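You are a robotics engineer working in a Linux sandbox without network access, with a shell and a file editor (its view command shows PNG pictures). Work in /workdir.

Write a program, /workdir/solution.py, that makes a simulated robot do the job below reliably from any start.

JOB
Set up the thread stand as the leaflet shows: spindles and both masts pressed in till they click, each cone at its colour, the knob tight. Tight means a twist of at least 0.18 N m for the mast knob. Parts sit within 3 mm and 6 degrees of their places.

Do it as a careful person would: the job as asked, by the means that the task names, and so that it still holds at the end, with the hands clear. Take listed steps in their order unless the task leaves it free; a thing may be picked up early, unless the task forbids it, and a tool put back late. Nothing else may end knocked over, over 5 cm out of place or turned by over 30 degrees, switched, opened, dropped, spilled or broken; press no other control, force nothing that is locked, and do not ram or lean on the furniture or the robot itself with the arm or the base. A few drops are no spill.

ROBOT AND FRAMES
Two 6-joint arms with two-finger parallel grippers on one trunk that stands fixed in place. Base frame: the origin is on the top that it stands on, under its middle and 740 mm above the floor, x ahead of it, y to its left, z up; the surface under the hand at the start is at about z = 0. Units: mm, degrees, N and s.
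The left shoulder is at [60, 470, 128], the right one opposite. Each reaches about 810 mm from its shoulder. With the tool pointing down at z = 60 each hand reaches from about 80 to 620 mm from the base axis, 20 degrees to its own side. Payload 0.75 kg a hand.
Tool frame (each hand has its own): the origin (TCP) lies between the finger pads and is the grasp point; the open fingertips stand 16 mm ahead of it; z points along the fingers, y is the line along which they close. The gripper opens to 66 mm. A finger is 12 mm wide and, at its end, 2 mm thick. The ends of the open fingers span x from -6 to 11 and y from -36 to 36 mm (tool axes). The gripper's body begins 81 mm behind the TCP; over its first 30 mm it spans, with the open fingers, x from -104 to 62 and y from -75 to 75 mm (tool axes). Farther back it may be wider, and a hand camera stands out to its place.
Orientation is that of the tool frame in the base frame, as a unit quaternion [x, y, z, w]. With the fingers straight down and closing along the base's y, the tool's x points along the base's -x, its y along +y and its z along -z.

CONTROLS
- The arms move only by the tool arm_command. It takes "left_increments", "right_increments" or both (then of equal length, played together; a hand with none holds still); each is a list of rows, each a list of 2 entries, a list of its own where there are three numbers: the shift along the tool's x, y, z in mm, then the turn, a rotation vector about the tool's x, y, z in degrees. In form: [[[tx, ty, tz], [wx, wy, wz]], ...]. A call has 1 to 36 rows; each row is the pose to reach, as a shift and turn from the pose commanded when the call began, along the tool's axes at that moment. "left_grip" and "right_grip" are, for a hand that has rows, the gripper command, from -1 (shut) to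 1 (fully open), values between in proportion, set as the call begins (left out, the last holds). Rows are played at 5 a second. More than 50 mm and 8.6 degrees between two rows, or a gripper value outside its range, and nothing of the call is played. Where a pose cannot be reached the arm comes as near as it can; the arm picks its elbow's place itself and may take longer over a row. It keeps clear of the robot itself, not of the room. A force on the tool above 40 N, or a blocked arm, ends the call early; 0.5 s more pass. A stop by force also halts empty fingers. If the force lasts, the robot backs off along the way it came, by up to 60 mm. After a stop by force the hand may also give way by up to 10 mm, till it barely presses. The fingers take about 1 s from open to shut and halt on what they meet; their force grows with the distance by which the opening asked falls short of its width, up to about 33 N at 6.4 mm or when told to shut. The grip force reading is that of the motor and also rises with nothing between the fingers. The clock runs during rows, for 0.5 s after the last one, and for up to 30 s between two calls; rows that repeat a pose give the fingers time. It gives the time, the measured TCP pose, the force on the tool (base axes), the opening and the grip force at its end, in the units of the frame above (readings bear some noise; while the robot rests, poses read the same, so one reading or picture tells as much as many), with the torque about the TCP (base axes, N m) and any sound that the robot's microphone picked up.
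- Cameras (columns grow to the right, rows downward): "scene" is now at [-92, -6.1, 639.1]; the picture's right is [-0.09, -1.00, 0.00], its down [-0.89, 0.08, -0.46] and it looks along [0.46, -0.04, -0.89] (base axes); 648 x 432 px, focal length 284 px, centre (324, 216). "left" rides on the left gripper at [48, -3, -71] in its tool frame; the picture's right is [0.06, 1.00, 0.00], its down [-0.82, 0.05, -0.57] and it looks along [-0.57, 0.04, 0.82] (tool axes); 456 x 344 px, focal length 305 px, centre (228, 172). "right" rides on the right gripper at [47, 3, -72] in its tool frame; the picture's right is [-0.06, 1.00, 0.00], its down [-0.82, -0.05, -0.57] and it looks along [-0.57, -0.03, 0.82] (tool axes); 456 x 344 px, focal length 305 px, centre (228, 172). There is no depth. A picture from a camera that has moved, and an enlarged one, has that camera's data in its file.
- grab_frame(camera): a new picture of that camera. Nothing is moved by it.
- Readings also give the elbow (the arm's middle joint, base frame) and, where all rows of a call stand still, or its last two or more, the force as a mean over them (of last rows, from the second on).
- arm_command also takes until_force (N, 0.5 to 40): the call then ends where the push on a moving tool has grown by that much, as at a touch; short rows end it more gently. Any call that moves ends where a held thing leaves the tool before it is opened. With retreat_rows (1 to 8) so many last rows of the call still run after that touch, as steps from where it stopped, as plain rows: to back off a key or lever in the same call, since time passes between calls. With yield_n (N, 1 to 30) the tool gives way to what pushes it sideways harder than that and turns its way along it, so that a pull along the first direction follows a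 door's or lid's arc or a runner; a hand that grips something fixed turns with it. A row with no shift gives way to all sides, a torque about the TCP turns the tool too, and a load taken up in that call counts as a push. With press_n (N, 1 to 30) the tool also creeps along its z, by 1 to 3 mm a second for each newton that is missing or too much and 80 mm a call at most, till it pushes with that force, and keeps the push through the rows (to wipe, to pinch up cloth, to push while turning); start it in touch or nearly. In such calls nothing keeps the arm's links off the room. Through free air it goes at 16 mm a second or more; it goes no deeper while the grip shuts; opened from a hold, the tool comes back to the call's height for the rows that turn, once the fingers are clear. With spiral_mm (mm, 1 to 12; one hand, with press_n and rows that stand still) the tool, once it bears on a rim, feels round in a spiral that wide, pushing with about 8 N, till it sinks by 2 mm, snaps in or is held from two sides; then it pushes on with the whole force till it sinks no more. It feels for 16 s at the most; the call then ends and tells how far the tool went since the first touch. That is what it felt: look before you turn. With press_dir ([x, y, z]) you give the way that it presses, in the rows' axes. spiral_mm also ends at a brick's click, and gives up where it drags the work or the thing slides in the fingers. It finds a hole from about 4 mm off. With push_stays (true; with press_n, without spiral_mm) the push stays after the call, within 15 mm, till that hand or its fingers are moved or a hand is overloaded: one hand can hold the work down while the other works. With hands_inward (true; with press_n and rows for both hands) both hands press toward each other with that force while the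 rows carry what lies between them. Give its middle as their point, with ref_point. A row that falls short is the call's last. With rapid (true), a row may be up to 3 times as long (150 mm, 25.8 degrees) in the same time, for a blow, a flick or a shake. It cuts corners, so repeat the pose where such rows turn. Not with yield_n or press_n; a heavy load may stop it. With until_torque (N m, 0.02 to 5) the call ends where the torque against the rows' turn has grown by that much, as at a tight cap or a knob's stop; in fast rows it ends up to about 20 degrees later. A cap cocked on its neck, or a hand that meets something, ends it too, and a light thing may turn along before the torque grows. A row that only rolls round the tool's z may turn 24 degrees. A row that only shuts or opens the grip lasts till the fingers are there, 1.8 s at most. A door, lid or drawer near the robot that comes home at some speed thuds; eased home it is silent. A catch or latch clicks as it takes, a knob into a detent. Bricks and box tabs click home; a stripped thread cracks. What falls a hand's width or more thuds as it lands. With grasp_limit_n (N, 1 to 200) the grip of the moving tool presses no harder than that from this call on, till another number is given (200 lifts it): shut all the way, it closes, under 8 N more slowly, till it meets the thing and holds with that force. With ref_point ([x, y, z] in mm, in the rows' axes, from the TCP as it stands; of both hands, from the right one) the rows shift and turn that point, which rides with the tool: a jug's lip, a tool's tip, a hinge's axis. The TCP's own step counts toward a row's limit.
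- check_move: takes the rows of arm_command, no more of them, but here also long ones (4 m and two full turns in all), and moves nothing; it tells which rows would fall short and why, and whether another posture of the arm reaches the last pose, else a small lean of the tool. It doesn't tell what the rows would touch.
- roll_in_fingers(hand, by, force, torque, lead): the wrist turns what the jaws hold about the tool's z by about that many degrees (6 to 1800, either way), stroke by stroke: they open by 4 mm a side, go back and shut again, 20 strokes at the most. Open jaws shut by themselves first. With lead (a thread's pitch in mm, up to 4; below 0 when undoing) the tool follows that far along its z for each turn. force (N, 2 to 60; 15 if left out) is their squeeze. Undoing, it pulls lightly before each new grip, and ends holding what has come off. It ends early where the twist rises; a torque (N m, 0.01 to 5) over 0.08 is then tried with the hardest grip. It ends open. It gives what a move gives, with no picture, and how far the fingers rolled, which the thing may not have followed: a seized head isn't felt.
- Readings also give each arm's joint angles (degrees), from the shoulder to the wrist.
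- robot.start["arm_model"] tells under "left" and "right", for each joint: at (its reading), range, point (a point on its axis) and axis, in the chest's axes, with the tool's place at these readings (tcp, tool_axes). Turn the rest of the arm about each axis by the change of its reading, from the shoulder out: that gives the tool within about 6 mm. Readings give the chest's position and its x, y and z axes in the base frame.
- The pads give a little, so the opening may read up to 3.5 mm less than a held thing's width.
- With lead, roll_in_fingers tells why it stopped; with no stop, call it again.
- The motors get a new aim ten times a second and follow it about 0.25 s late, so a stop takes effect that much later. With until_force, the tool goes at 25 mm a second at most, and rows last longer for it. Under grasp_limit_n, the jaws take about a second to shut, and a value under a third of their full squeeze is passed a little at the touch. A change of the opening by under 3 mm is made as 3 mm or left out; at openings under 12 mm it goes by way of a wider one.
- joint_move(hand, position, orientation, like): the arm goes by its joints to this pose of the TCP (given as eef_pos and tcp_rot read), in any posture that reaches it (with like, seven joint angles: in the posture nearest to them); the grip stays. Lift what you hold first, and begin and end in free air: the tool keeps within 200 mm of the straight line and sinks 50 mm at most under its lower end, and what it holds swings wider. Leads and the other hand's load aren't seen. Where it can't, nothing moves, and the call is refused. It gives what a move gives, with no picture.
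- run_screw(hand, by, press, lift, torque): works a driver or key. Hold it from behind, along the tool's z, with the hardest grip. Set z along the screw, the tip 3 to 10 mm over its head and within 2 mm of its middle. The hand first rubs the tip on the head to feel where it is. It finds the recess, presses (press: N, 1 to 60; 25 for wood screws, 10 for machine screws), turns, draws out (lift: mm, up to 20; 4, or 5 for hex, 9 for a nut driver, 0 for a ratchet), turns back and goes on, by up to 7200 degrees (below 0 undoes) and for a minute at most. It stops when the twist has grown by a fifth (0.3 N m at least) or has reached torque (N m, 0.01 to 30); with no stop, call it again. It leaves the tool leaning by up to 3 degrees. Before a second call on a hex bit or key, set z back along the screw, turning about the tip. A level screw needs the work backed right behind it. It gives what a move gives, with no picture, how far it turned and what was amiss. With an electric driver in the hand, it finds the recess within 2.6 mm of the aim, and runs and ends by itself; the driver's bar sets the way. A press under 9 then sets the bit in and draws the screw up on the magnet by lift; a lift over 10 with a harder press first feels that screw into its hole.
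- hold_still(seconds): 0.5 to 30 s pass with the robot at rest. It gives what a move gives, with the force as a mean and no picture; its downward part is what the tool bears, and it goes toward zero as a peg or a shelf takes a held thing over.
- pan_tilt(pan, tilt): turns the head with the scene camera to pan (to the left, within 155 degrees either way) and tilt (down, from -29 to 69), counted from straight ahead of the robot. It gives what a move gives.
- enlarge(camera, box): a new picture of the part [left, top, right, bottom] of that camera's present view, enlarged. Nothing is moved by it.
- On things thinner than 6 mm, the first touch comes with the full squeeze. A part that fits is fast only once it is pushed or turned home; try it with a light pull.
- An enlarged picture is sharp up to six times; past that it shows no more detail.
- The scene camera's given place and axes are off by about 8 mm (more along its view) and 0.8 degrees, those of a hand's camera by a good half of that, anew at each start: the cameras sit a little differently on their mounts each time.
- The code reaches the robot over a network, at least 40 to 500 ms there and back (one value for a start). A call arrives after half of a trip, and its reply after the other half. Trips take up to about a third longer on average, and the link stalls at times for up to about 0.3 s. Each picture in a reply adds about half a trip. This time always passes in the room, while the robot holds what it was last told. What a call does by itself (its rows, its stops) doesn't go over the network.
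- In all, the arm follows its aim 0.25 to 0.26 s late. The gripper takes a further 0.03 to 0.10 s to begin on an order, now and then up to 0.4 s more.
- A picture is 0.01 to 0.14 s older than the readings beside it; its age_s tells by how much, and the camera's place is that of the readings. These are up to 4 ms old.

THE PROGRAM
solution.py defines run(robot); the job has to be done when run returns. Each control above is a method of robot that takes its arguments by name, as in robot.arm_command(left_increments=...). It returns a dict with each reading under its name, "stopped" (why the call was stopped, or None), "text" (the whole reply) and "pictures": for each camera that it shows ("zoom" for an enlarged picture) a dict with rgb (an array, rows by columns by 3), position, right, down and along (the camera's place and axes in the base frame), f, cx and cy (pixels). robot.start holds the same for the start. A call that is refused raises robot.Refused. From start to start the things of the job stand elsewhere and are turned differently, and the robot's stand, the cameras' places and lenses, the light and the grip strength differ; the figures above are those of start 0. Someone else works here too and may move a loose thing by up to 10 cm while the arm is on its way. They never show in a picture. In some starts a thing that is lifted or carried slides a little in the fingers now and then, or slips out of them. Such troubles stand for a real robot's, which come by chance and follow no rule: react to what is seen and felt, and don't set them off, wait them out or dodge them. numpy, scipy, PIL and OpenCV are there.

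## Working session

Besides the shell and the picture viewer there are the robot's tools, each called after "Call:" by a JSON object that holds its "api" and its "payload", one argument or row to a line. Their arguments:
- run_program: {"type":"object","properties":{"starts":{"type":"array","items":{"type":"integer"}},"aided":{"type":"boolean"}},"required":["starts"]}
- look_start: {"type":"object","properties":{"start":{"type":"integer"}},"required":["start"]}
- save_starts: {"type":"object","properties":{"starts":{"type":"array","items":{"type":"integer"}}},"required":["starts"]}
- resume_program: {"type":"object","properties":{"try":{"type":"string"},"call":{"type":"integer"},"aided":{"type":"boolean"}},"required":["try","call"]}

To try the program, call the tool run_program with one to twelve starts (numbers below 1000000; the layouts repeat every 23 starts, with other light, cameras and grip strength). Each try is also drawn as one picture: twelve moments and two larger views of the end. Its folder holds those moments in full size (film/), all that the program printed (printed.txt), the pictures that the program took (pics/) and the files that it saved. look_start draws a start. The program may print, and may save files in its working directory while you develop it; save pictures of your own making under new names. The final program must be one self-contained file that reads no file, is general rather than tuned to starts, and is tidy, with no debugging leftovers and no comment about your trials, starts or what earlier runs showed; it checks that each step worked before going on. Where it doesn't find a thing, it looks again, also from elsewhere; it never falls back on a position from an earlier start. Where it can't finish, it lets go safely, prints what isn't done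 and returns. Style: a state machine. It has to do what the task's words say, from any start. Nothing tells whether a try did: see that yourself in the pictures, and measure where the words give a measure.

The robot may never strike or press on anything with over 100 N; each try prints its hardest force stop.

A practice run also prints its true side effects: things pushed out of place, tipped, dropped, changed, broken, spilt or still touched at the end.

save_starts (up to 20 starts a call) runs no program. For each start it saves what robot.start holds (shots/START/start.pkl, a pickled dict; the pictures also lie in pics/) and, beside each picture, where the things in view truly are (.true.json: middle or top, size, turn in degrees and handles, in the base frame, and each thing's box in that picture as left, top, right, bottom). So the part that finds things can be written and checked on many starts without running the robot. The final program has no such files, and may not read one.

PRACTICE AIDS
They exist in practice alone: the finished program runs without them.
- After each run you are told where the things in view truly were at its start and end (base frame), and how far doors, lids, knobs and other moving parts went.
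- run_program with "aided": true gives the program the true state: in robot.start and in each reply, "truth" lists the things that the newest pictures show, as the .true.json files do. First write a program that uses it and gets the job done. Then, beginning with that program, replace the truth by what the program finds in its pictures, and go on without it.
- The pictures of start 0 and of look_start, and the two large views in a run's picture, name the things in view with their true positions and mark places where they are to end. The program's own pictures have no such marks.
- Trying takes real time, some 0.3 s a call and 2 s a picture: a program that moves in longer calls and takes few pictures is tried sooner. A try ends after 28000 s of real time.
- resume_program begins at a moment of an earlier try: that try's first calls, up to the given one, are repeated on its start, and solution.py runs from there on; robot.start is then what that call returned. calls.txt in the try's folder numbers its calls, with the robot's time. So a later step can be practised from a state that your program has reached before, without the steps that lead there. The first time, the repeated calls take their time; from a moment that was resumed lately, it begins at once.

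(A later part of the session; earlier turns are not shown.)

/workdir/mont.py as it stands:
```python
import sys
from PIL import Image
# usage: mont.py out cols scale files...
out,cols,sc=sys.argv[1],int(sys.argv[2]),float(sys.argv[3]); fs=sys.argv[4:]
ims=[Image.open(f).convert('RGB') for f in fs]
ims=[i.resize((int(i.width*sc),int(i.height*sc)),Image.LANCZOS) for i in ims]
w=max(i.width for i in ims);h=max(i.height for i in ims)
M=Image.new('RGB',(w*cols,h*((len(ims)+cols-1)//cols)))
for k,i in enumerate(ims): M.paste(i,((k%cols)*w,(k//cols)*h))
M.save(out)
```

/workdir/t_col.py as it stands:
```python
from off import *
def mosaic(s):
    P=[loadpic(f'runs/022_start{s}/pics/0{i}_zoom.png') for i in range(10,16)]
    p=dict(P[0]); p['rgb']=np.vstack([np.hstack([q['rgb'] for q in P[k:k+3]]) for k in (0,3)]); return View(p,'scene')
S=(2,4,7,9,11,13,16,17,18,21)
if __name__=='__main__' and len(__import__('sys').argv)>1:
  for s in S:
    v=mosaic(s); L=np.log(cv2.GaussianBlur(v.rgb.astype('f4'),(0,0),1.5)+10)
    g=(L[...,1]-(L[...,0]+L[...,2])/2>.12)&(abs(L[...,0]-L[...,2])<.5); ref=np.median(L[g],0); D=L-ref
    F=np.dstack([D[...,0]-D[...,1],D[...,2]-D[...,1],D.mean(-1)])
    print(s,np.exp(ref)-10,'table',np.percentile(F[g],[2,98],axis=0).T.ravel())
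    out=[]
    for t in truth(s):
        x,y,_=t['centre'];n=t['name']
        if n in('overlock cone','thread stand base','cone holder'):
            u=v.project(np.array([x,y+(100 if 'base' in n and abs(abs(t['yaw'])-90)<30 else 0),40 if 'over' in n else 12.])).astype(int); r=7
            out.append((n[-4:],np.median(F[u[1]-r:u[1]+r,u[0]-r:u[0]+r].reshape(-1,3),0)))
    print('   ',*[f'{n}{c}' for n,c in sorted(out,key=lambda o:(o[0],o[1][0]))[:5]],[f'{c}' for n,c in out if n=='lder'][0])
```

Call:
{"api": "run_program", "payload": {
  "starts": [1,2,3,4]
}}

```text
start 1: the program ran to its end; ended at 1059 s after 567 calls; force stops 0; side effects: none; picture: runs/032_start1/film.png
truly, at the start (base frame, mm): thread stand base middle [430.0, 27.0, 20.0], turned -5.0 degrees; cone holder middle [549.0, -408.0, 16.0], turned 143.0 degrees; overlock cone middle [242.0, 154.0, 48.0], turned 76.0 degrees; cone holder middle [180.0, -302.0, 16.0], turned 70.0 degrees; overlock cone middle [118.0, 193.0, 48.0], turned 169.0 degrees; cone holder middle [323.0, -495.0, 16.0], turned 118.0 degrees; overlock cone middle [389.0, 362.0, 48.0], turned -151.0 degrees; cone holder middle [506.0, -292.0, 16.0], turned 53.0 degrees; overlock cone middle [239.0, 420.0, 48.0], turned 155.0 degrees; thread guide bar middle [293.0, -71.0, 7.0], turned 178.0 degrees; spindle middle [389.0, -192.0, 59.0], turned -89.0 degrees; spindle middle [390.0, -230.0, 59.0], turned -89.0 degrees; spindle middle [390.0, -268.0, 59.0], turned -89.0 degrees; spindle middle [391.0, -306.0, 59.0], turned -89.0 degrees; lower mast middle [392.0, -346.0, 83.0], turned -89.0 degrees; mast extension middle [311.0, -284.0, 58.0], turned -72.0 degrees
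truly, at the end (base frame, mm): thread stand base middle [231.0, -91.0, 20.0], turned 20.0 degrees; overlock cone middle [93.0, -135.0, 75.0], turned 22.0 degrees; cone holder middle [366.0, -39.0, 39.0], turned 105.0 degrees; overlock cone middle [172.0, -109.0, 75.0], turned -96.0 degrees; overlock cone middle [286.0, -68.0, 75.0], turned 154.0 degrees; overlock cone middle [366.0, -39.0, 75.0], turned -155.0 degrees; thread guide bar middle [229.0, -87.0, 248.0], turned -160.0 degrees; lower mast middle [229.0, -87.0, 90.0], turned -70.0 degrees; mast extension middle [229.0, -87.0, 209.0], turned -70.0 degrees; mast knob middle [229.0, -87.0, 264.0], turned -55.0 degrees; spindle block middle [388.0, -271.0, 13.0], turned -88.0 degrees; leaflet middle [606.0, 346.0, 133.0], turned -99.0 degrees
The thread stand is set up.

start 2: the program ran to its end; ended at 675 s after 323 calls; force stops 0; side effects: holder is still touched; picture: runs/032_start2/film.png
truly, at the start (base frame, mm): thread stand base middle [343.0, 31.0, 20.0], turned -91.0 degrees; cone holder middle [392.0, -355.0, 16.0], turned -105.0 degrees; overlock cone middle [385.0, 315.0, 48.0], turned -83.0 degrees; cone holder middle [458.0, -460.0, 16.0], turned 153.0 degrees; overlock cone middle [291.0, 288.0, 48.0], turned -74.0 degrees; cone holder middle [484.0, 6.0, 16.0], turned -91.0 degrees; overlock cone middle [387.0, 406.0, 48.0], turned 93.0 degrees; cone holder middle [240.0, -169.0, 16.0], turned 98.0 degrees; overlock cone middle [297.0, 488.0, 48.0], turned 175.0 degrees; thread guide bar middle [170.0, 85.0, 7.0], turned -59.0 degrees; spindle middle [480.0, -203.0, 59.0], turned -78.0 degrees; spindle middle [488.0, -240.0, 59.0], turned -78.0 degrees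; spindle middle [495.0, -277.0, 59.0], turned -78.0 degrees; spindle middle [503.0, -314.0, 59.0], turned -78.0 degrees; lower mast middle [511.0, -353.0, 83.0], turned -78.0 degrees; mast extension middle [309.0, -390.0, 58.0], turned -106.0 degrees
truly, at the end (base frame, mm): thread stand base middle [338.0, -131.0, 20.0], turned -97.0 degrees; cone holder middle [336.0, -191.0, 143.0], turned 114.0 degrees; overlock cone middle [385.0, 315.0, 48.0], turned -83.0 degrees; cone holder middle [458.0, -460.0, 16.0], turned 153.0 degrees; overlock cone middle [291.0, 288.0, 48.0], turned -74.0 degrees; cone holder middle [349.0, -72.0, 39.0], turned -52.0 degrees; overlock cone middle [387.0, 406.0, 48.0], turned 93.0 degrees; cone holder middle [359.0, 12.0, 39.0], turned 106.0 degrees; overlock cone middle [297.0, 488.0, 48.0], turned 175.0 degrees; thread guide bar middle [170.0, 85.0, 7.0], turned -59.0 degrees; spindle middle [359.0, 12.0, 56.0], turned -134.0 degrees; spindle middle [349.0, -72.0, 56.0], turned -84.0 degrees; spindle middle [333.0, -191.0, 56.0], turned -6.0 degrees; spindle middle [323.0, -275.0, 56.0], turned 97.0 degrees; lower mast middle [510.0, -354.0, 83.0], turned -78.0 degrees; mast extension middle [309.0, -390.0, 58.0], turned -106.0 degrees
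haul: the base is not where it was
haul: the base is not where it was
place: the base is not where it was
place: the base is not where it was
place: the base is not where it was
place: the base is not where it was
Not done: 2 x cone holder, 4 x cone, 1 x lower mast, 1 x mast extension, 1 x guide bar, 1 x knob

start 3: the program ran to its end; ended at 228 s after 112 calls; force stops 0; side effects: none; picture: runs/032_start3/film.png
truly, at the start (base frame, mm): thread stand base middle [294.0, -5.0, 20.0], turned -90.0 degrees; cone holder middle [502.0, -167.0, 16.0], turned -117.0 degrees; overlock cone middle [341.0, 274.0, 48.0], turned -106.0 degrees; cone holder middle [11.0, -195.0, 16.0], turned 80.0 degrees; overlock cone middle [98.0, 224.0, 48.0], turned 128.0 degrees; cone holder middle [262.0, -267.0, 16.0], turned 111.0 degrees; overlock cone middle [302.0, 418.0, 48.0], turned -13.0 degrees; cone holder middle [274.0, -519.0, 16.0], turned -41.0 degrees; overlock cone middle [65.0, 329.0, 48.0], turned -64.0 degrees; thread guide bar middle [107.0, 0.0, 7.0], turned 97.0 degrees; spindle middle [361.0, -294.0, 59.0], turned -70.0 degrees; spindle middle [374.0, -329.0, 59.0], turned -70.0 degrees; spindle middle [387.0, -365.0, 59.0], turned -70.0 degrees; spindle middle [400.0, -401.0, 59.0], turned -70.0 degrees; lower mast middle [414.0, -438.0, 83.0], turned -70.0 degrees; mast extension middle [303.0, -424.0, 58.0], turned -121.0 degrees
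truly, at the end (base frame, mm): thread stand base middle [294.0, -5.0, 20.0], turned -90.0 degrees; cone holder middle [502.0, -167.0, 16.0], turned -117.0 degrees; overlock cone middle [341.0, 274.0, 48.0], turned -106.0 degrees; cone holder middle [11.0, -195.0, 16.0], turned 80.0 degrees; overlock cone middle [98.0, 224.0, 48.0], turned 128.0 degrees; cone holder middle [435.0, -220.0, 16.0], turned 96.0 degrees; overlock cone middle [302.0, 418.0, 48.0], turned -13.0 degrees; cone holder middle [274.0, -519.0, 16.0], turned -41.0 degrees; overlock cone middle [65.0, 329.0, 48.0], turned -64.0 degrees; thread guide bar middle [107.0, 0.0, 7.0], turned 97.0 degrees; spindle middle [361.0, -294.0, 59.0], turned -70.0 degrees; spindle middle [374.0, -329.0, 59.0], turned -70.0 degrees; spindle middle [387.0, -365.0, 59.0], turned -70.0 degrees; spindle middle [400.0, -401.0, 59.0], turned -70.0 degrees; lower mast middle [414.0, -438.0, 83.0], turned -70.0 degrees; mast extension middle [303.0, -424.0, 58.0], turned -121.0 degrees
haul: the base is not where it was
haul: the base is not where it was
haul: the base is not where it was
haul: the base is not where it was
haul: the base is not where it was
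haul: the base is not where it was
Not done: 4 x spindle, 4 x cone holder, 4 x cone, 1 x lower mast, 1 x mast extension, 1 x guide bar, 1 x knob

start 4: the program ran to its end; ended at 1289 s after 660 calls; force stops 0; side effects: none; picture: runs/032_start4/film.png
truly, at the start (base frame, mm): thread stand base middle [367.0, 70.0, 20.0], turned 93.0 degrees; cone holder middle [82.0, -250.0, 16.0], turned -122.0 degrees; overlock cone middle [318.0, 311.0, 48.0], turned -11.0 degrees; cone holder middle [138.0, -54.0, 16.0], turned -88.0 degrees; overlock cone middle [171.0, 254.0, 48.0], turned 131.0 degrees; cone holder middle [488.0, -454.0, 16.0], turned 68.0 degrees; overlock cone middle [356.0, 428.0, 48.0], turned 18.0 degrees; cone holder middle [541.0, -251.0, 16.0], turned 62.0 degrees; overlock cone middle [203.0, 371.0, 48.0], turned 53.0 degrees; thread guide bar middle [237.0, -10.0, 7.0], turned -89.0 degrees; spindle middle [306.0, -164.0, 59.0], turned -59.0 degrees; spindle middle [326.0, -197.0, 59.0], turned -59.0 degrees; spindle middle [346.0, -229.0, 59.0], turned -59.0 degrees; spindle middle [365.0, -262.0, 59.0], turned -59.0 degrees; lower mast middle [386.0, -296.0, 83.0], turned -59.0 degrees; mast extension middle [243.0, -232.0, 58.0], turned -53.0 degrees
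truly, at the end (base frame, mm): thread stand base middle [204.0, -50.0, 20.0], turned 48.0 degrees; overlock cone middle [105.0, -155.0, 75.0], turned -128.0 degrees; overlock cone middle [163.0, -94.0, 75.0], turned -142.0 degrees; overlock cone middle [243.0, -3.0, 75.0], turned -39.0 degrees; overlock cone middle [299.0, 60.0, 75.0], turned 41.0 degrees; thread guide bar middle [202.0, -48.0, 248.0], turned -132.0 degrees; lower mast middle [202.0, -47.0, 90.0], turned -42.0 degrees; mast extension middle [202.0, -47.0, 209.0], turned -42.0 degrees; mast knob middle [202.0, -47.0, 264.0], turned 169.0 degrees; spindle block middle [344.0, -233.0, 13.0], turned -58.0 degrees; leaflet middle [570.0, 224.0, 133.0], turned -86.0 degrees
pick: the cone holder is not where it was
The thread stand is set up.
```

```bash
cd /workdir && cat runs/032_start3/log.txt | cut -c1-200 | head -150
```

```text
== #0 begin t=0
== #3 survey t=7
base 0.8589327 0.4196222472023362 [301.7    0.08 -11.01]
rack ways [np.float64(0.17975111620759385), np.float64(0.48459558475348685)]
   seen guide bar black [(0.48, [110.0, 5.0])]
   seen cone orange [(0.65, [339.0, 275.0])]
   seen cone teal [(0.49, [100.0, 224.0])]
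   seen cone purple [(0.66, [300.0, 416.0])]
   seen cone yellow [(0.54, [67.0, 327.0])]
   seen cone holder black [(0.91, [17.0, -188.0]), (0.75, [262.0, -258.0]), (0.71, [498.0, -158.0]), (0.66, [274.0, -503.0])]
   seen knob red [(0.73, [12.0, -338.0])]
   seen mast extension black [(0.62, [301.0, -408.0])]
== #9 calibrate t=7
   #11 calib q=0.57 n=96 d [-3.4  4.7 -5.3  4.5  2.  -0.9] at [290.3  -3.5  -5.3]
   #13 calib q=0.58 n=156 d [-3.4  0.1 10.   2.8 -1.8  1.5] at [312.6   2.1  10. ]
   #15 calib q=0.57 n=64 d [-17.7  17.   12.5  -2.9   0.6  -3.1] at [304.5 -26.2  12.5]
   #17 calib q=0.54 n=83 d [ 2.   1.6 -0.5  4.3 -0.1  0.3] at [305.   -2.   -0.5]
   #19 calib q=0.49 n=147 d [ 5.5  6.6  2.2  7.9 -0.1 -0.2] at [299.9   1.5   2.2]
   #21 calib q=0.63 n=199 d [ 6.3  5.1 -2.8  4.3 -0.5 -0.1] at [301.5   2.3  -2.8]
   #23 calib q=0.69 n=154 d [ 0.7 -1.7  1.2 -0.7  0.6 -0.1] at [305.1  -5.1   1.2]
   #11 fingers q=1.00 n=86 d [-0.  -0.6  3.1 -0.2  0.1  0.3] at [-0.  -0.6  3.1]
   #26 calib q=0.58 n=147 d [ 4.5  0.3 -1.6  3.2 -0.9 -0.4] at [303.1  -0.8  -1.6]
   #28 calib q=0.40 n=95 d [ 8.   6.7  2.   4.  -1.9 -0.8] at [302.2   5.5   2. ]
   #30 calib q=0.72 n=156 d [-11.4  -0.6 -28.1   0.9   4.6  -1. ] at [309.8 -13.9 -28.1]
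   #32 calib q=0.48 n=172 d [-14.7   5.7  -1.1   1.8   2.1  -1.1] at [304.3 -16.9  -1.1]
   #34 calib q=0.47 n=140 d [ 1.4  5.3  3.7  0.1  0.3 -0.3] at [304.5  -0.8   3.7]
   #36 calib q=0.58 n=134 d [ 2.6  6.5  5.8 -1.5  0.6  0.1] at [303.3   0.4   5.8]
   #38 calib q=0.57 n=119 d [-5.   5.2 -3.9  4.6 -0.4 -1. ] at [302.9  -7.7  -3.9]
   #26 fingers q=1.00 n=93 d [-0.5  1.   4.7  0.4  0.2 -0.4] at [-0.5  1.   4.7]
calibration [ 0.2  8.1 12.2  1.2 13.9  2.2  1.1 10.5 11.   4.4 11.1  1.4] [300.96  -7.15   1.57] [-0.5  -0.14 -0.    1.45 -0.79  0.87] [-1.17 -0.62  0.78  1.15  0.64 -2.  ] [ 1.1  -0.31  7.64] [ 1.54 
   seen guide bar black [(0.74, [110.0, -2.0])]
   seen cone orange [(0.67, [345.0, 273.0])]
   seen cone teal [(0.52, [101.0, 222.0])]
   seen cone purple [(0.68, [307.0, 416.0])]
   seen cone yellow [(0.54, [69.0, 327.0])]
   seen cone holder black [(1.0, [14.0, -196.0]), (0.94, [265.0, -269.0]), (0.9, [506.0, -169.0]), (0.95, [276.0, -521.0])]
   seen knob red [(0.77, [9.0, -350.0])]
   seen mast extension black [(0.75, [305.0, -426.0])]
== #38 choose t=90
== #38 make_room t=90
== #38 pick t=90
pick cone holder [ 264.71 -269.41    0.  ] to None [ 435. -225.    0.] right 0.0 cost 0.0
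   #40 holder q=0.89 n=45 d [-4.7 -1.6 -2.  -0.1 -0.1 -0. ] at [ 260.5 -272.1   -2. ]
      glide [-0.44  0.7  -1.12] [-0.3  0.3 -0.1] z 31.5 [0.9, 0.9, 2.4]
   #42 holder q=0.91 n=51 d [-0.5  0.5  0.5 -0.  -0.1  0. ] at [ 259.9 -271.7   -1.4]
      glide [-0.54 -0.43 -1.01] [ 0.1 -0.  -0.1] z 27.1 [0.2, 0.5, 2.7]
      glide [-0.39 -0.54  0.24] [ 0.  -0.  -0.1] z 23.1 [0.6, 0.8, 1.7]
      opening 0 33.6 33.0
      held [ 0.8   0.58  0.02 -0.01 -0.01  0.1 ]
      glide [ 0.83 -0.11  0.94] [-0.2  0.1  0. ] z 43.0 [0.5, -0.3, -3.7]
== #46 place t=110
   #48 held_holder q=0.77 n=34 d [ 0.1 -0.3 -0.3 -0.1 -0.6 -0. ] at [ 434.8 -225.1   23.4]
      glide [ 0.17 -0.1   0.41] [ 0.1 -0.3  0.2] z 33.8 [0.1, 0.3, 1.0]
      glide [-0.15 -0.95 -0.63] [ 0.1  0.3 -0.2] z 27.8 [1.2, 0.6, -0.3]
      glide [-0.44 -0.61  0.42] [-0.1  0.4 -0.1] z 24.3 [-1.1, -0.7, 2.6]
      opening 54 53.6 0.1
      glide [-0.09  0.03  0.29] [ 0.2 -0.5  0.1] z 61.4 [0.2, -0.6, -2.2]
== #54 choose t=126
== #54 make_room t=126
== #54 haul t=126
   #57 base q=0.37 n=94 d [ 0.7 -0.1  0.   0.   0.  -0.1] at [301.   -6.4   0. ]
SETBACK haul the base is not where it was
== #57 recover t=135
      opening 66 66.0 0.0
== #59 survey t=138
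   seen guide bar black [(0.71, [110.0, -1.0])]
   seen cone orange [(0.66, [345.0, 273.0])]
   seen cone teal [(0.51, [101.0, 222.0])]
   seen cone purple [(0.68, [307.0, 416.0])]
   seen cone yellow [(0.55, [69.0, 327.0])]
   seen cone holder black [(1.0, [14.0, -196.0]), (0.91, [439.0, -222.0]), (0.9, [506.0, -169.0]), (0.94, [276.0, -521.0])]
   seen knob red [(0.78, [9.0, -350.0])]
   seen mast extension black [(0.75, [305.0, -426.0])]
== #66 choose t=143
== #66 make_room t=143
== #66 haul t=143
   #68 base q=0.37 n=95 d [ 0.7 -0.4  0.   0.   0.  -0.1] at [301.3  -6.5   0. ]
SETBACK haul the base is not where it was
== #68 recover t=154
      opening 66 66.0 0.2
== #70 survey t=157
   seen guide bar black [(0.72, [110.0, -2.0])]
   seen cone orange [(0.66, [345.0, 273.0])]
   seen cone teal [(0.51, [101.0, 222.0])]
   seen cone purple [(0.68, [307.0, 416.0])]
   seen cone yellow [(0.54, [69.0, 327.0])]
   seen cone holder black [(1.0, [14.0, -196.0]), (0.91, [439.0, -222.0]), (0.89, [506.0, -169.0]), (0.94, [276.0, -521.0])]
   seen knob red [(0.78, [9.0, -350.0])]
   seen mast extension black [(0.76, [305.0, -426.0])]
== #77 choose t=162
== #77 make_room t=162
== #77 haul t=162
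   #79 base q=0.39 n=101 d [ 0.8  0.1  0.   0.   0.  -0.1] at [300.9  -6.4   0. ]
SETBACK haul the base is not where it was
== #79 recover t=172
      opening 66 66.0 0.1
== #81 survey t=176
   seen guide bar black [(0.72, [110.0, -1.0])]
   seen cone orange [(0.66, [345.0, 273.0])]
   seen cone teal [(0.5, [101.0, 222.0])]
   seen cone purple [(0.68, [307.0, 416.0])]
   seen cone yellow [(0.55, [69.0, 327.0])]
   seen cone holder black [(1.0, [14.0, -196.0]), (0.91, [439.0, -222.0]), (0.9, [506.0, -169.0]), (0.94, [276.0, -522.0])]
   seen knob red [(0.78, [9.0, -350.0])]
   seen mast extension black [(0.74, [305.0, -426.0])]
== #88 choose t=180
== #88 make_room t=180
== #88 haul t=180
   #90 base q=0.36 n=90 d [ 0.6 -0.2  0.   0.   0.  -0.1] at [301.2  -6.5   0. ]
SETBACK haul the base is not where it was
== #90 recover t=191
      opening 66 66.0 0.1
== #92 survey t=194
   seen guide bar black [(0.73, [110.0, -2.0])]
   seen cone orange [(0.66, [345.0, 273.0])]
   seen cone teal [(0.52, [101.0, 222.0])]
   seen cone purple [(0.69, [307.0, 416.0])]
   seen cone yellow [(0.55, [69.0, 327.0])]
   seen cone holder black [(1.0, [14.0, -196.0]), (0.91, [439.0, -222.0]), (0.9, [506.0, -169.0]), (0.94, [276.0, -521.0])]
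   seen knob red [(0.76, [9.0, -350.0])]
   seen mast extension black [(0.76, [305.0, -426.0])]
== #99 choose t=199
== #99 make_room t=199
== #99 haul t=199
   #101 base q=0.37 n=92 d [ 0.8 -0.1  0.   0.   0.  -0.1] at [301.1  -6.4   0. ]
SETBACK haul the base is not where it was
== #101 recover t=209
      opening 66 66.0 0.0
== #103 survey t=212
   seen guide bar black [(0.72, [110.0, -2.0])]
   seen cone orange [(0.66, [345.0, 273.0])]
   seen cone teal [(0.51, [101.0, 222.0])]
   seen cone purple [(0.68, [307.0, 416.0])]
   seen cone yellow [(0.55, [69.0, 327.0])]
   seen cone holder black [(1.0, [14.0, -196.0]), (0.92, [439.0, -222.0]), (0.9, [506.0, -169.0]), (0.94, [276.0, -521.0])]
   seen knob red [(0.76, [9.0, -350.0])]
   seen mast extension black [(0.75, [305.0, -426.0])]
== #110 choose t=217
== #110 make_room t=217
== #110 haul t=217
   #112 base q=0.35 n=85 d [ 0.8  0.   0.   0.   0.  -0.2] at [301.   -6.4   0. ]
SETBACK haul the base is not where it was
```

```bash
cd /workdir && grep -n "SETBACK\|base q=" runs/032_start2/log.txt | cut -c1-200; ls runs/032_start2/dbg | head -80; cat dm.py
```

```text
42:   #42 base q=0.47 n=46 d [-2.7  3.   0.   0.   0.  -0.2] at [352.4  25.5   0. ]
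53:   #55 base q=0.48 n=54 d [-1.7  9.4 -0.  -0.  -0.   3.6] at [ 324.1 -137.     0. ]
56:   #58 base q=0.24 n=62 d [-3.4 -3.6 -0.   0.   0.  -0.9] at [ 327.7 -140.4   -0. ]
57:SETBACK haul the base is not where it was
88:   #84 base q=0.44 n=106 d [ 0.  -0.   0.   0.   0.  -0.3] at [ 327.4 -130.7    0. ]
89:SETBACK haul the base is not where it was
104:   #95 base q=0.47 n=111 d [-0.3  0.1  0.   0.   0.  -0.3] at [ 327.3 -131.     0. ]
111:   #104 base q=0.46 n=125 d [ 1.   1.7 -0.  -0.   0.  -1.1] at [ 344.8 -131.     0. ]
135:   #121 base q=0.53 n=32 d [-0.5  1.9 -0.  -0.   0.  -0.1] at [ 342.9 -131.3   -0. ]
171:   #152 base q=0.49 n=32 d [ 0.2 -1.1 -0.   0.  -0.   0.2] at [ 344.  -131.3   -0. ]
183:   #163 base q=0.46 n=29 d [ 0.2  0.4 -0.  -0.   0.  -0. ] at [ 343.6 -131.1   -0. ]
217:   #192 base q=0.44 n=40 d [-0.3  0.2  0.   0.  -0.   0.5] at [ 343.4 -131.4   -0. ]
218:SETBACK place the base is not where it was
233:   #202 base q=0.37 n=21 d [ 0.2  0.2 -0.   0.  -0.   0. ] at [ 343.5 -130.8   -0. ]
234:SETBACK place the base is not where it was
249:   #212 base q=0.50 n=52 d [ 0.4  1.5 -0.   0.  -0.   0.5] at [ 342.1 -130.5   -0. ]
279:   #238 base q=0.48 n=45 d [-2.3 -1.2  0.  -0.   0.  -0. ] at [ 343.1 -132.9    0. ]
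363:   #313 base q=0.43 n=39 d [ 2.8  1.1 -0.   0.  -0.   0.2] at [ 342.4 -130.    -0. ]
364:SETBACK place the base is not where it was
379:   #323 base q=0.38 n=13 d [-1.3  1.8  0.  -0.   0.  -0. ] at [ 341.1 -134.     0. ]
380:SETBACK place the base is not where it was
0011_calib.jpg
0011_calib.npz
0011_fingers.jpg
0011_fingers.npz
0013_calib.jpg
0013_calib.npz
0015_calib.jpg
0015_calib.npz
0017_calib.jpg
0017_calib.npz
0020_calib.jpg
0020_calib.npz
0022_calib.jpg
0022_calib.npz
0024_calib.jpg
0024_calib.npz
0028_calib.jpg
0028_calib.npz
0028_fingers.jpg
0028_fingers.npz
0030_calib.jpg
0030_calib.npz
0032_calib.jpg
0032_calib.npz
0034_calib.jpg
0034_calib.npz
0036_calib.jpg
0036_calib.npz
0038_calib.jpg
0038_calib.npz
0040_calib.jpg
0040_calib.npz
0042_base.jpg
0042_base.npz
0055_base.jpg
0055_base.npz
0058_base.jpg
0058_base.npz
0069_calib.jpg
0069_calib.npz
0071_calib.jpg
0071_calib.npz
0073_calib.jpg
0073_calib.npz
0076_calib.jpg
0076_calib.npz
0078_calib.jpg
0078_calib.npz
0081_calib.jpg
0081_calib.npz
0084_base.jpg
0084_base.npz
0095_base.jpg
0095_base.npz
0104_base.jpg
0104_base.npz
0113_spindle.jpg
0113_spindle.npz
0115_spindle.jpg
0115_spindle.npz
0121_base.jpg
0121_base.npz
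0121_held_spindle.jpg
0121_held_spindle.npz
0131_placed_spindle.jpg
0131_placed_spindle.npz
0144_spindle.jpg
0144_spindle.npz
0146_spindle.jpg
0146_spindle.npz
0152_base.jpg
0152_base.npz
0152_held_spindle.jpg
0152_held_spindle.npz
0163_base.jpg
0163_base.npz
0163_held_spindle.jpg
0163_held_spindle.npz
0173_placed_spindle.jpg
0173_placed_spindle.npz
"""dm.py run cols scale numbers/prefixes... -> view/m.png"""
import sys,glob,subprocess
run=sorted(glob.glob('runs/'+sys.argv[1]+'*'))[-1] if '_' not in sys.argv[1] else 'runs/'+sys.argv[1]
fs=[]
for a in sys.argv[4:]:
    n,_,t=a.partition('_'); fs+=sorted(glob.glob(f'{run}/dbg/{int(n):04d}_{t}*.jpg'))
subprocess.run(['python3','mont.py','view/m.png',sys.argv[2],sys.argv[3]]+fs)
```

```bash
cd /workdir && python3 dm.py 032_start3 4 1 11_calib 13 15 21 23 28 30 57 && cp view/m.png view/a.png && python3 dm.py 032_start2 4 1 42 55 58 84 192_base 202_base 313_base 323_base && cp view/m.png view/b.png
```

```text
(no output)
```

View /workdir/view/a.png

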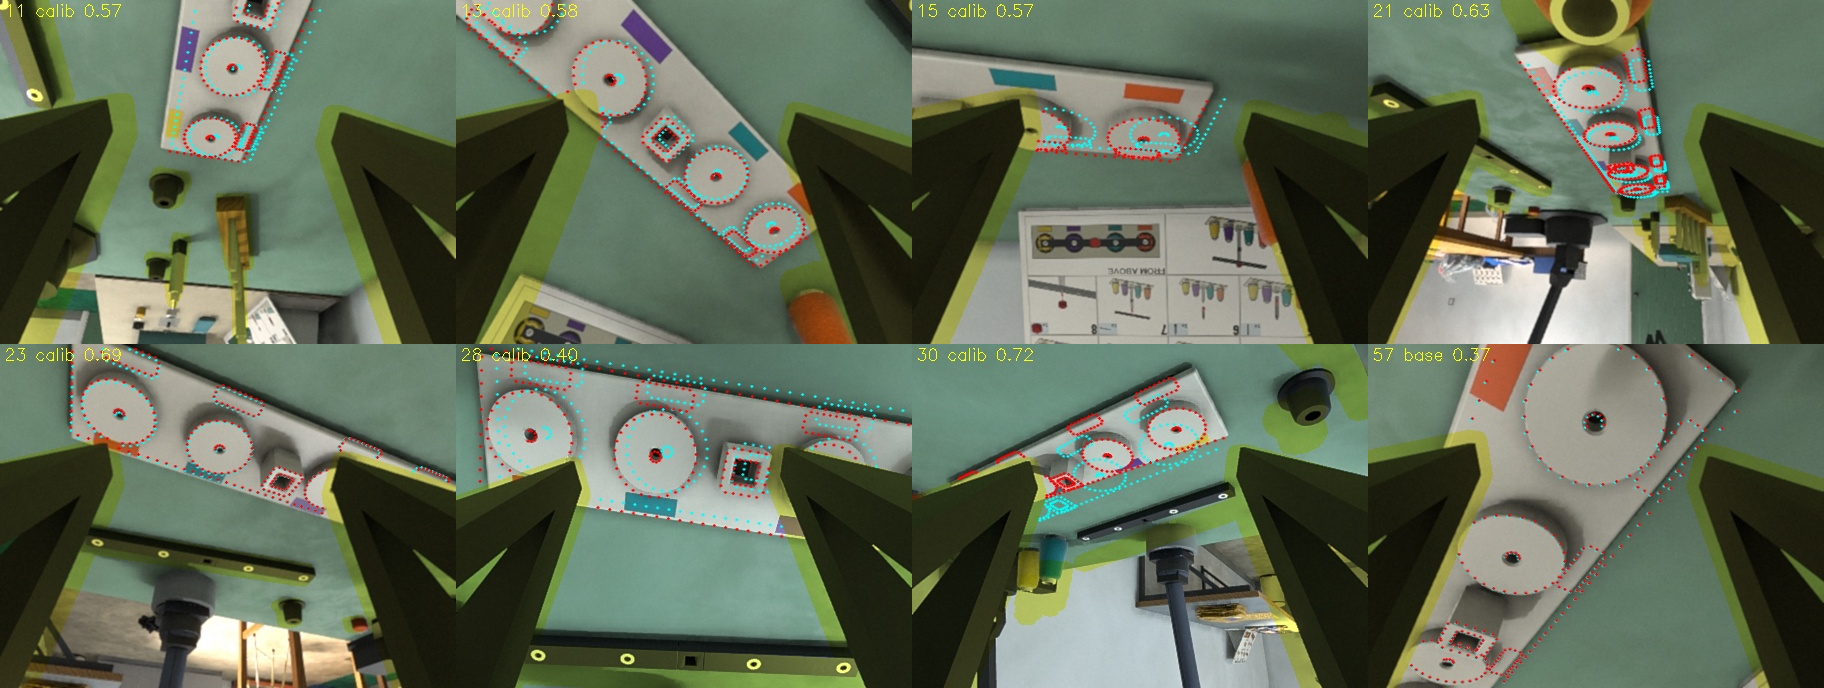

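View /workdir/view/b.png

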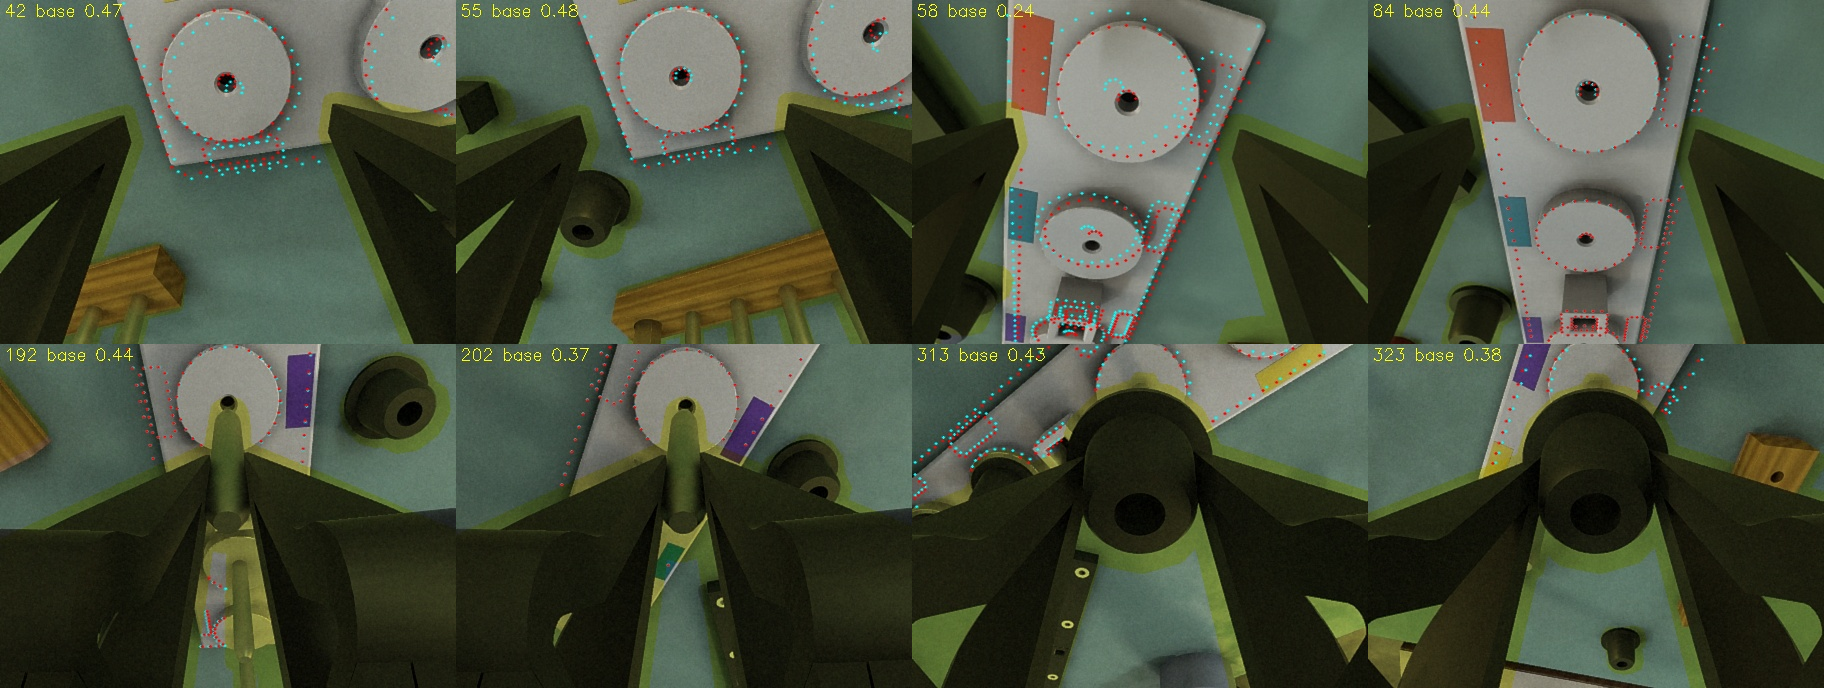

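```bash
cd /workdir && cat off.py t_sur.py; ls runs | tr '\n' ' '; ls runs/032_start1 runs/032_start1/pics | head -40
```

```text
"""offline: load the program's modules"""
import glob as _g
from tl import scatter,loadpic,save,pickle,glob,json,os
__name__='offline'
for _f in sorted(_g.glob('/workdir/src/[a-z]_*.py')): exec(compile(open(_f).read(),_f,'exec'))
def draw(v,shape,T,img=None,col=(255,0,0),k=1):
    img=cv2.resize(v.rgb,None,fx=k,fy=k,interpolation=cv2.INTER_CUBIC) if img is None else img
    for p in outline_in(v,shape,T)[1]*k: cv2.circle(img,(int((p[0]-.5)*16),int((p[1]-.5)*16)),13,col,-1,cv2.LINE_AA,4)
    return img
def start(s): return pickle.load(open(f'/workdir/shots/{s}/start.pkl','rb'))
def truth(s): return json.load(open(f'/workdir/shots/{s}/pics/000_scene.true.json'))['things']

def dbgview(run,name,f=None):
    """the View of dbg/<name>.npz, with its raw picture"""
    d=np.load(glob.glob(f'/workdir/runs/{run}/dbg/{name}*.npz')[0]); best=None
    for j in glob.glob(f'/workdir/runs/{run}/pics/*_[lr]*.json'):
        p=json.load(open(j)); e=np.linalg.norm(np.array(p['position'])-d['pose'][:3,3])
        if e<60:
            img=cv2.imread(glob.glob(f'/workdir/runs/{run}/dbg/{name}*.jpg')[0]); raw=cv2.imread(j.replace('.json','.png'))
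            e=np.median(np.abs(img[...,1].astype(int)-raw[...,1]))+np.abs(img[...,1].astype(int)-raw[...,1]).mean()
            if best is None or e<best[0]: best=(e,j)
    v=View(loadpic(best[1].replace('.json','.png')),'left' if 'left' in best[1] else 'right'); v.pose=d['pose']
    return v,d
from t_col import *
import off,time,sys
off.LOG=sys.stdout if 'v' in sys.argv else open('/dev/null','w')
tiles=[];W={}
for s in S:
    v=mosaic(s);t=time.time();w=World();w.survey(v);W[s]=w
    tr=truth(s);err=[]
    for th in w.things():
        c=[np.array(x['centre'][:2]) for x in tr if x['name'].endswith(th.kind.name)]
        if c: err.append(min((p-th.pose[:2,3] for p in c),key=norm))
    err=np.array(err);print(s,'%.1fs'%(time.time()-t),len(w.loose),'err',err.mean(0),np.abs(err-err.mean(0)).max(0))
    img=np.dstack([w.bare*120,w.bare*160,w.bare*120]).astype('u1');img[w.wall_distance==0]=(255,255,255)
    for th in w.things(): img[footprint(th.pose,th.kind.solids,0)]=(255,0,0) if th.kind is not MAST else (0,0,255)
    tiles.append(img[::-1,::-1])
save('view/m.png',tiles,4)
002_start1 004_start0 005_start0 006_start0 006_start12 006_start23 006_start3 007_start0 008_start0 008_start5 009_start0 010_start0 011_start0 012_start0 013_start0 014_start0 015_start0 016_start0 017_start0 018_start0 019_start0 020_start0 021_start0 022_start11 022_start13 022_start16 022_start17 022_start18 022_start2 022_start21 022_start4 022_start7 022_start9 023_start0 024_start0 025_start0 026_start0 027_start0 028_start0 028_start1 028_start2 028_start3 028_start4 028_start5 029_start0 030_start1 030_start2 030_start3 030_start4 030_start5 030_start6 030_start7 030_start8 031_start0 032_start1 032_start2 032_start3 032_start4 runs/032_start1:
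calls.txt
dbg
film
film.png
log.txt
pics
printed.txt
solution.py
st
trace.pkl

runs/032_start1/pics:
000_left.json
000_left.png
000_right.json
000_right.png
000_scene.json
000_scene.png
005_zoom.json
005_zoom.png
006_zoom.json
006_zoom.png
007_zoom.json
007_zoom.png
008_zoom.json
008_zoom.png
009_zoom.json
009_zoom.png
010_zoom.json
010_zoom.png
013_left.json
013_left.png
015_left.json
015_left.png
018_left.json
018_left.png
020_left.json
020_left.png
023_left.json
```

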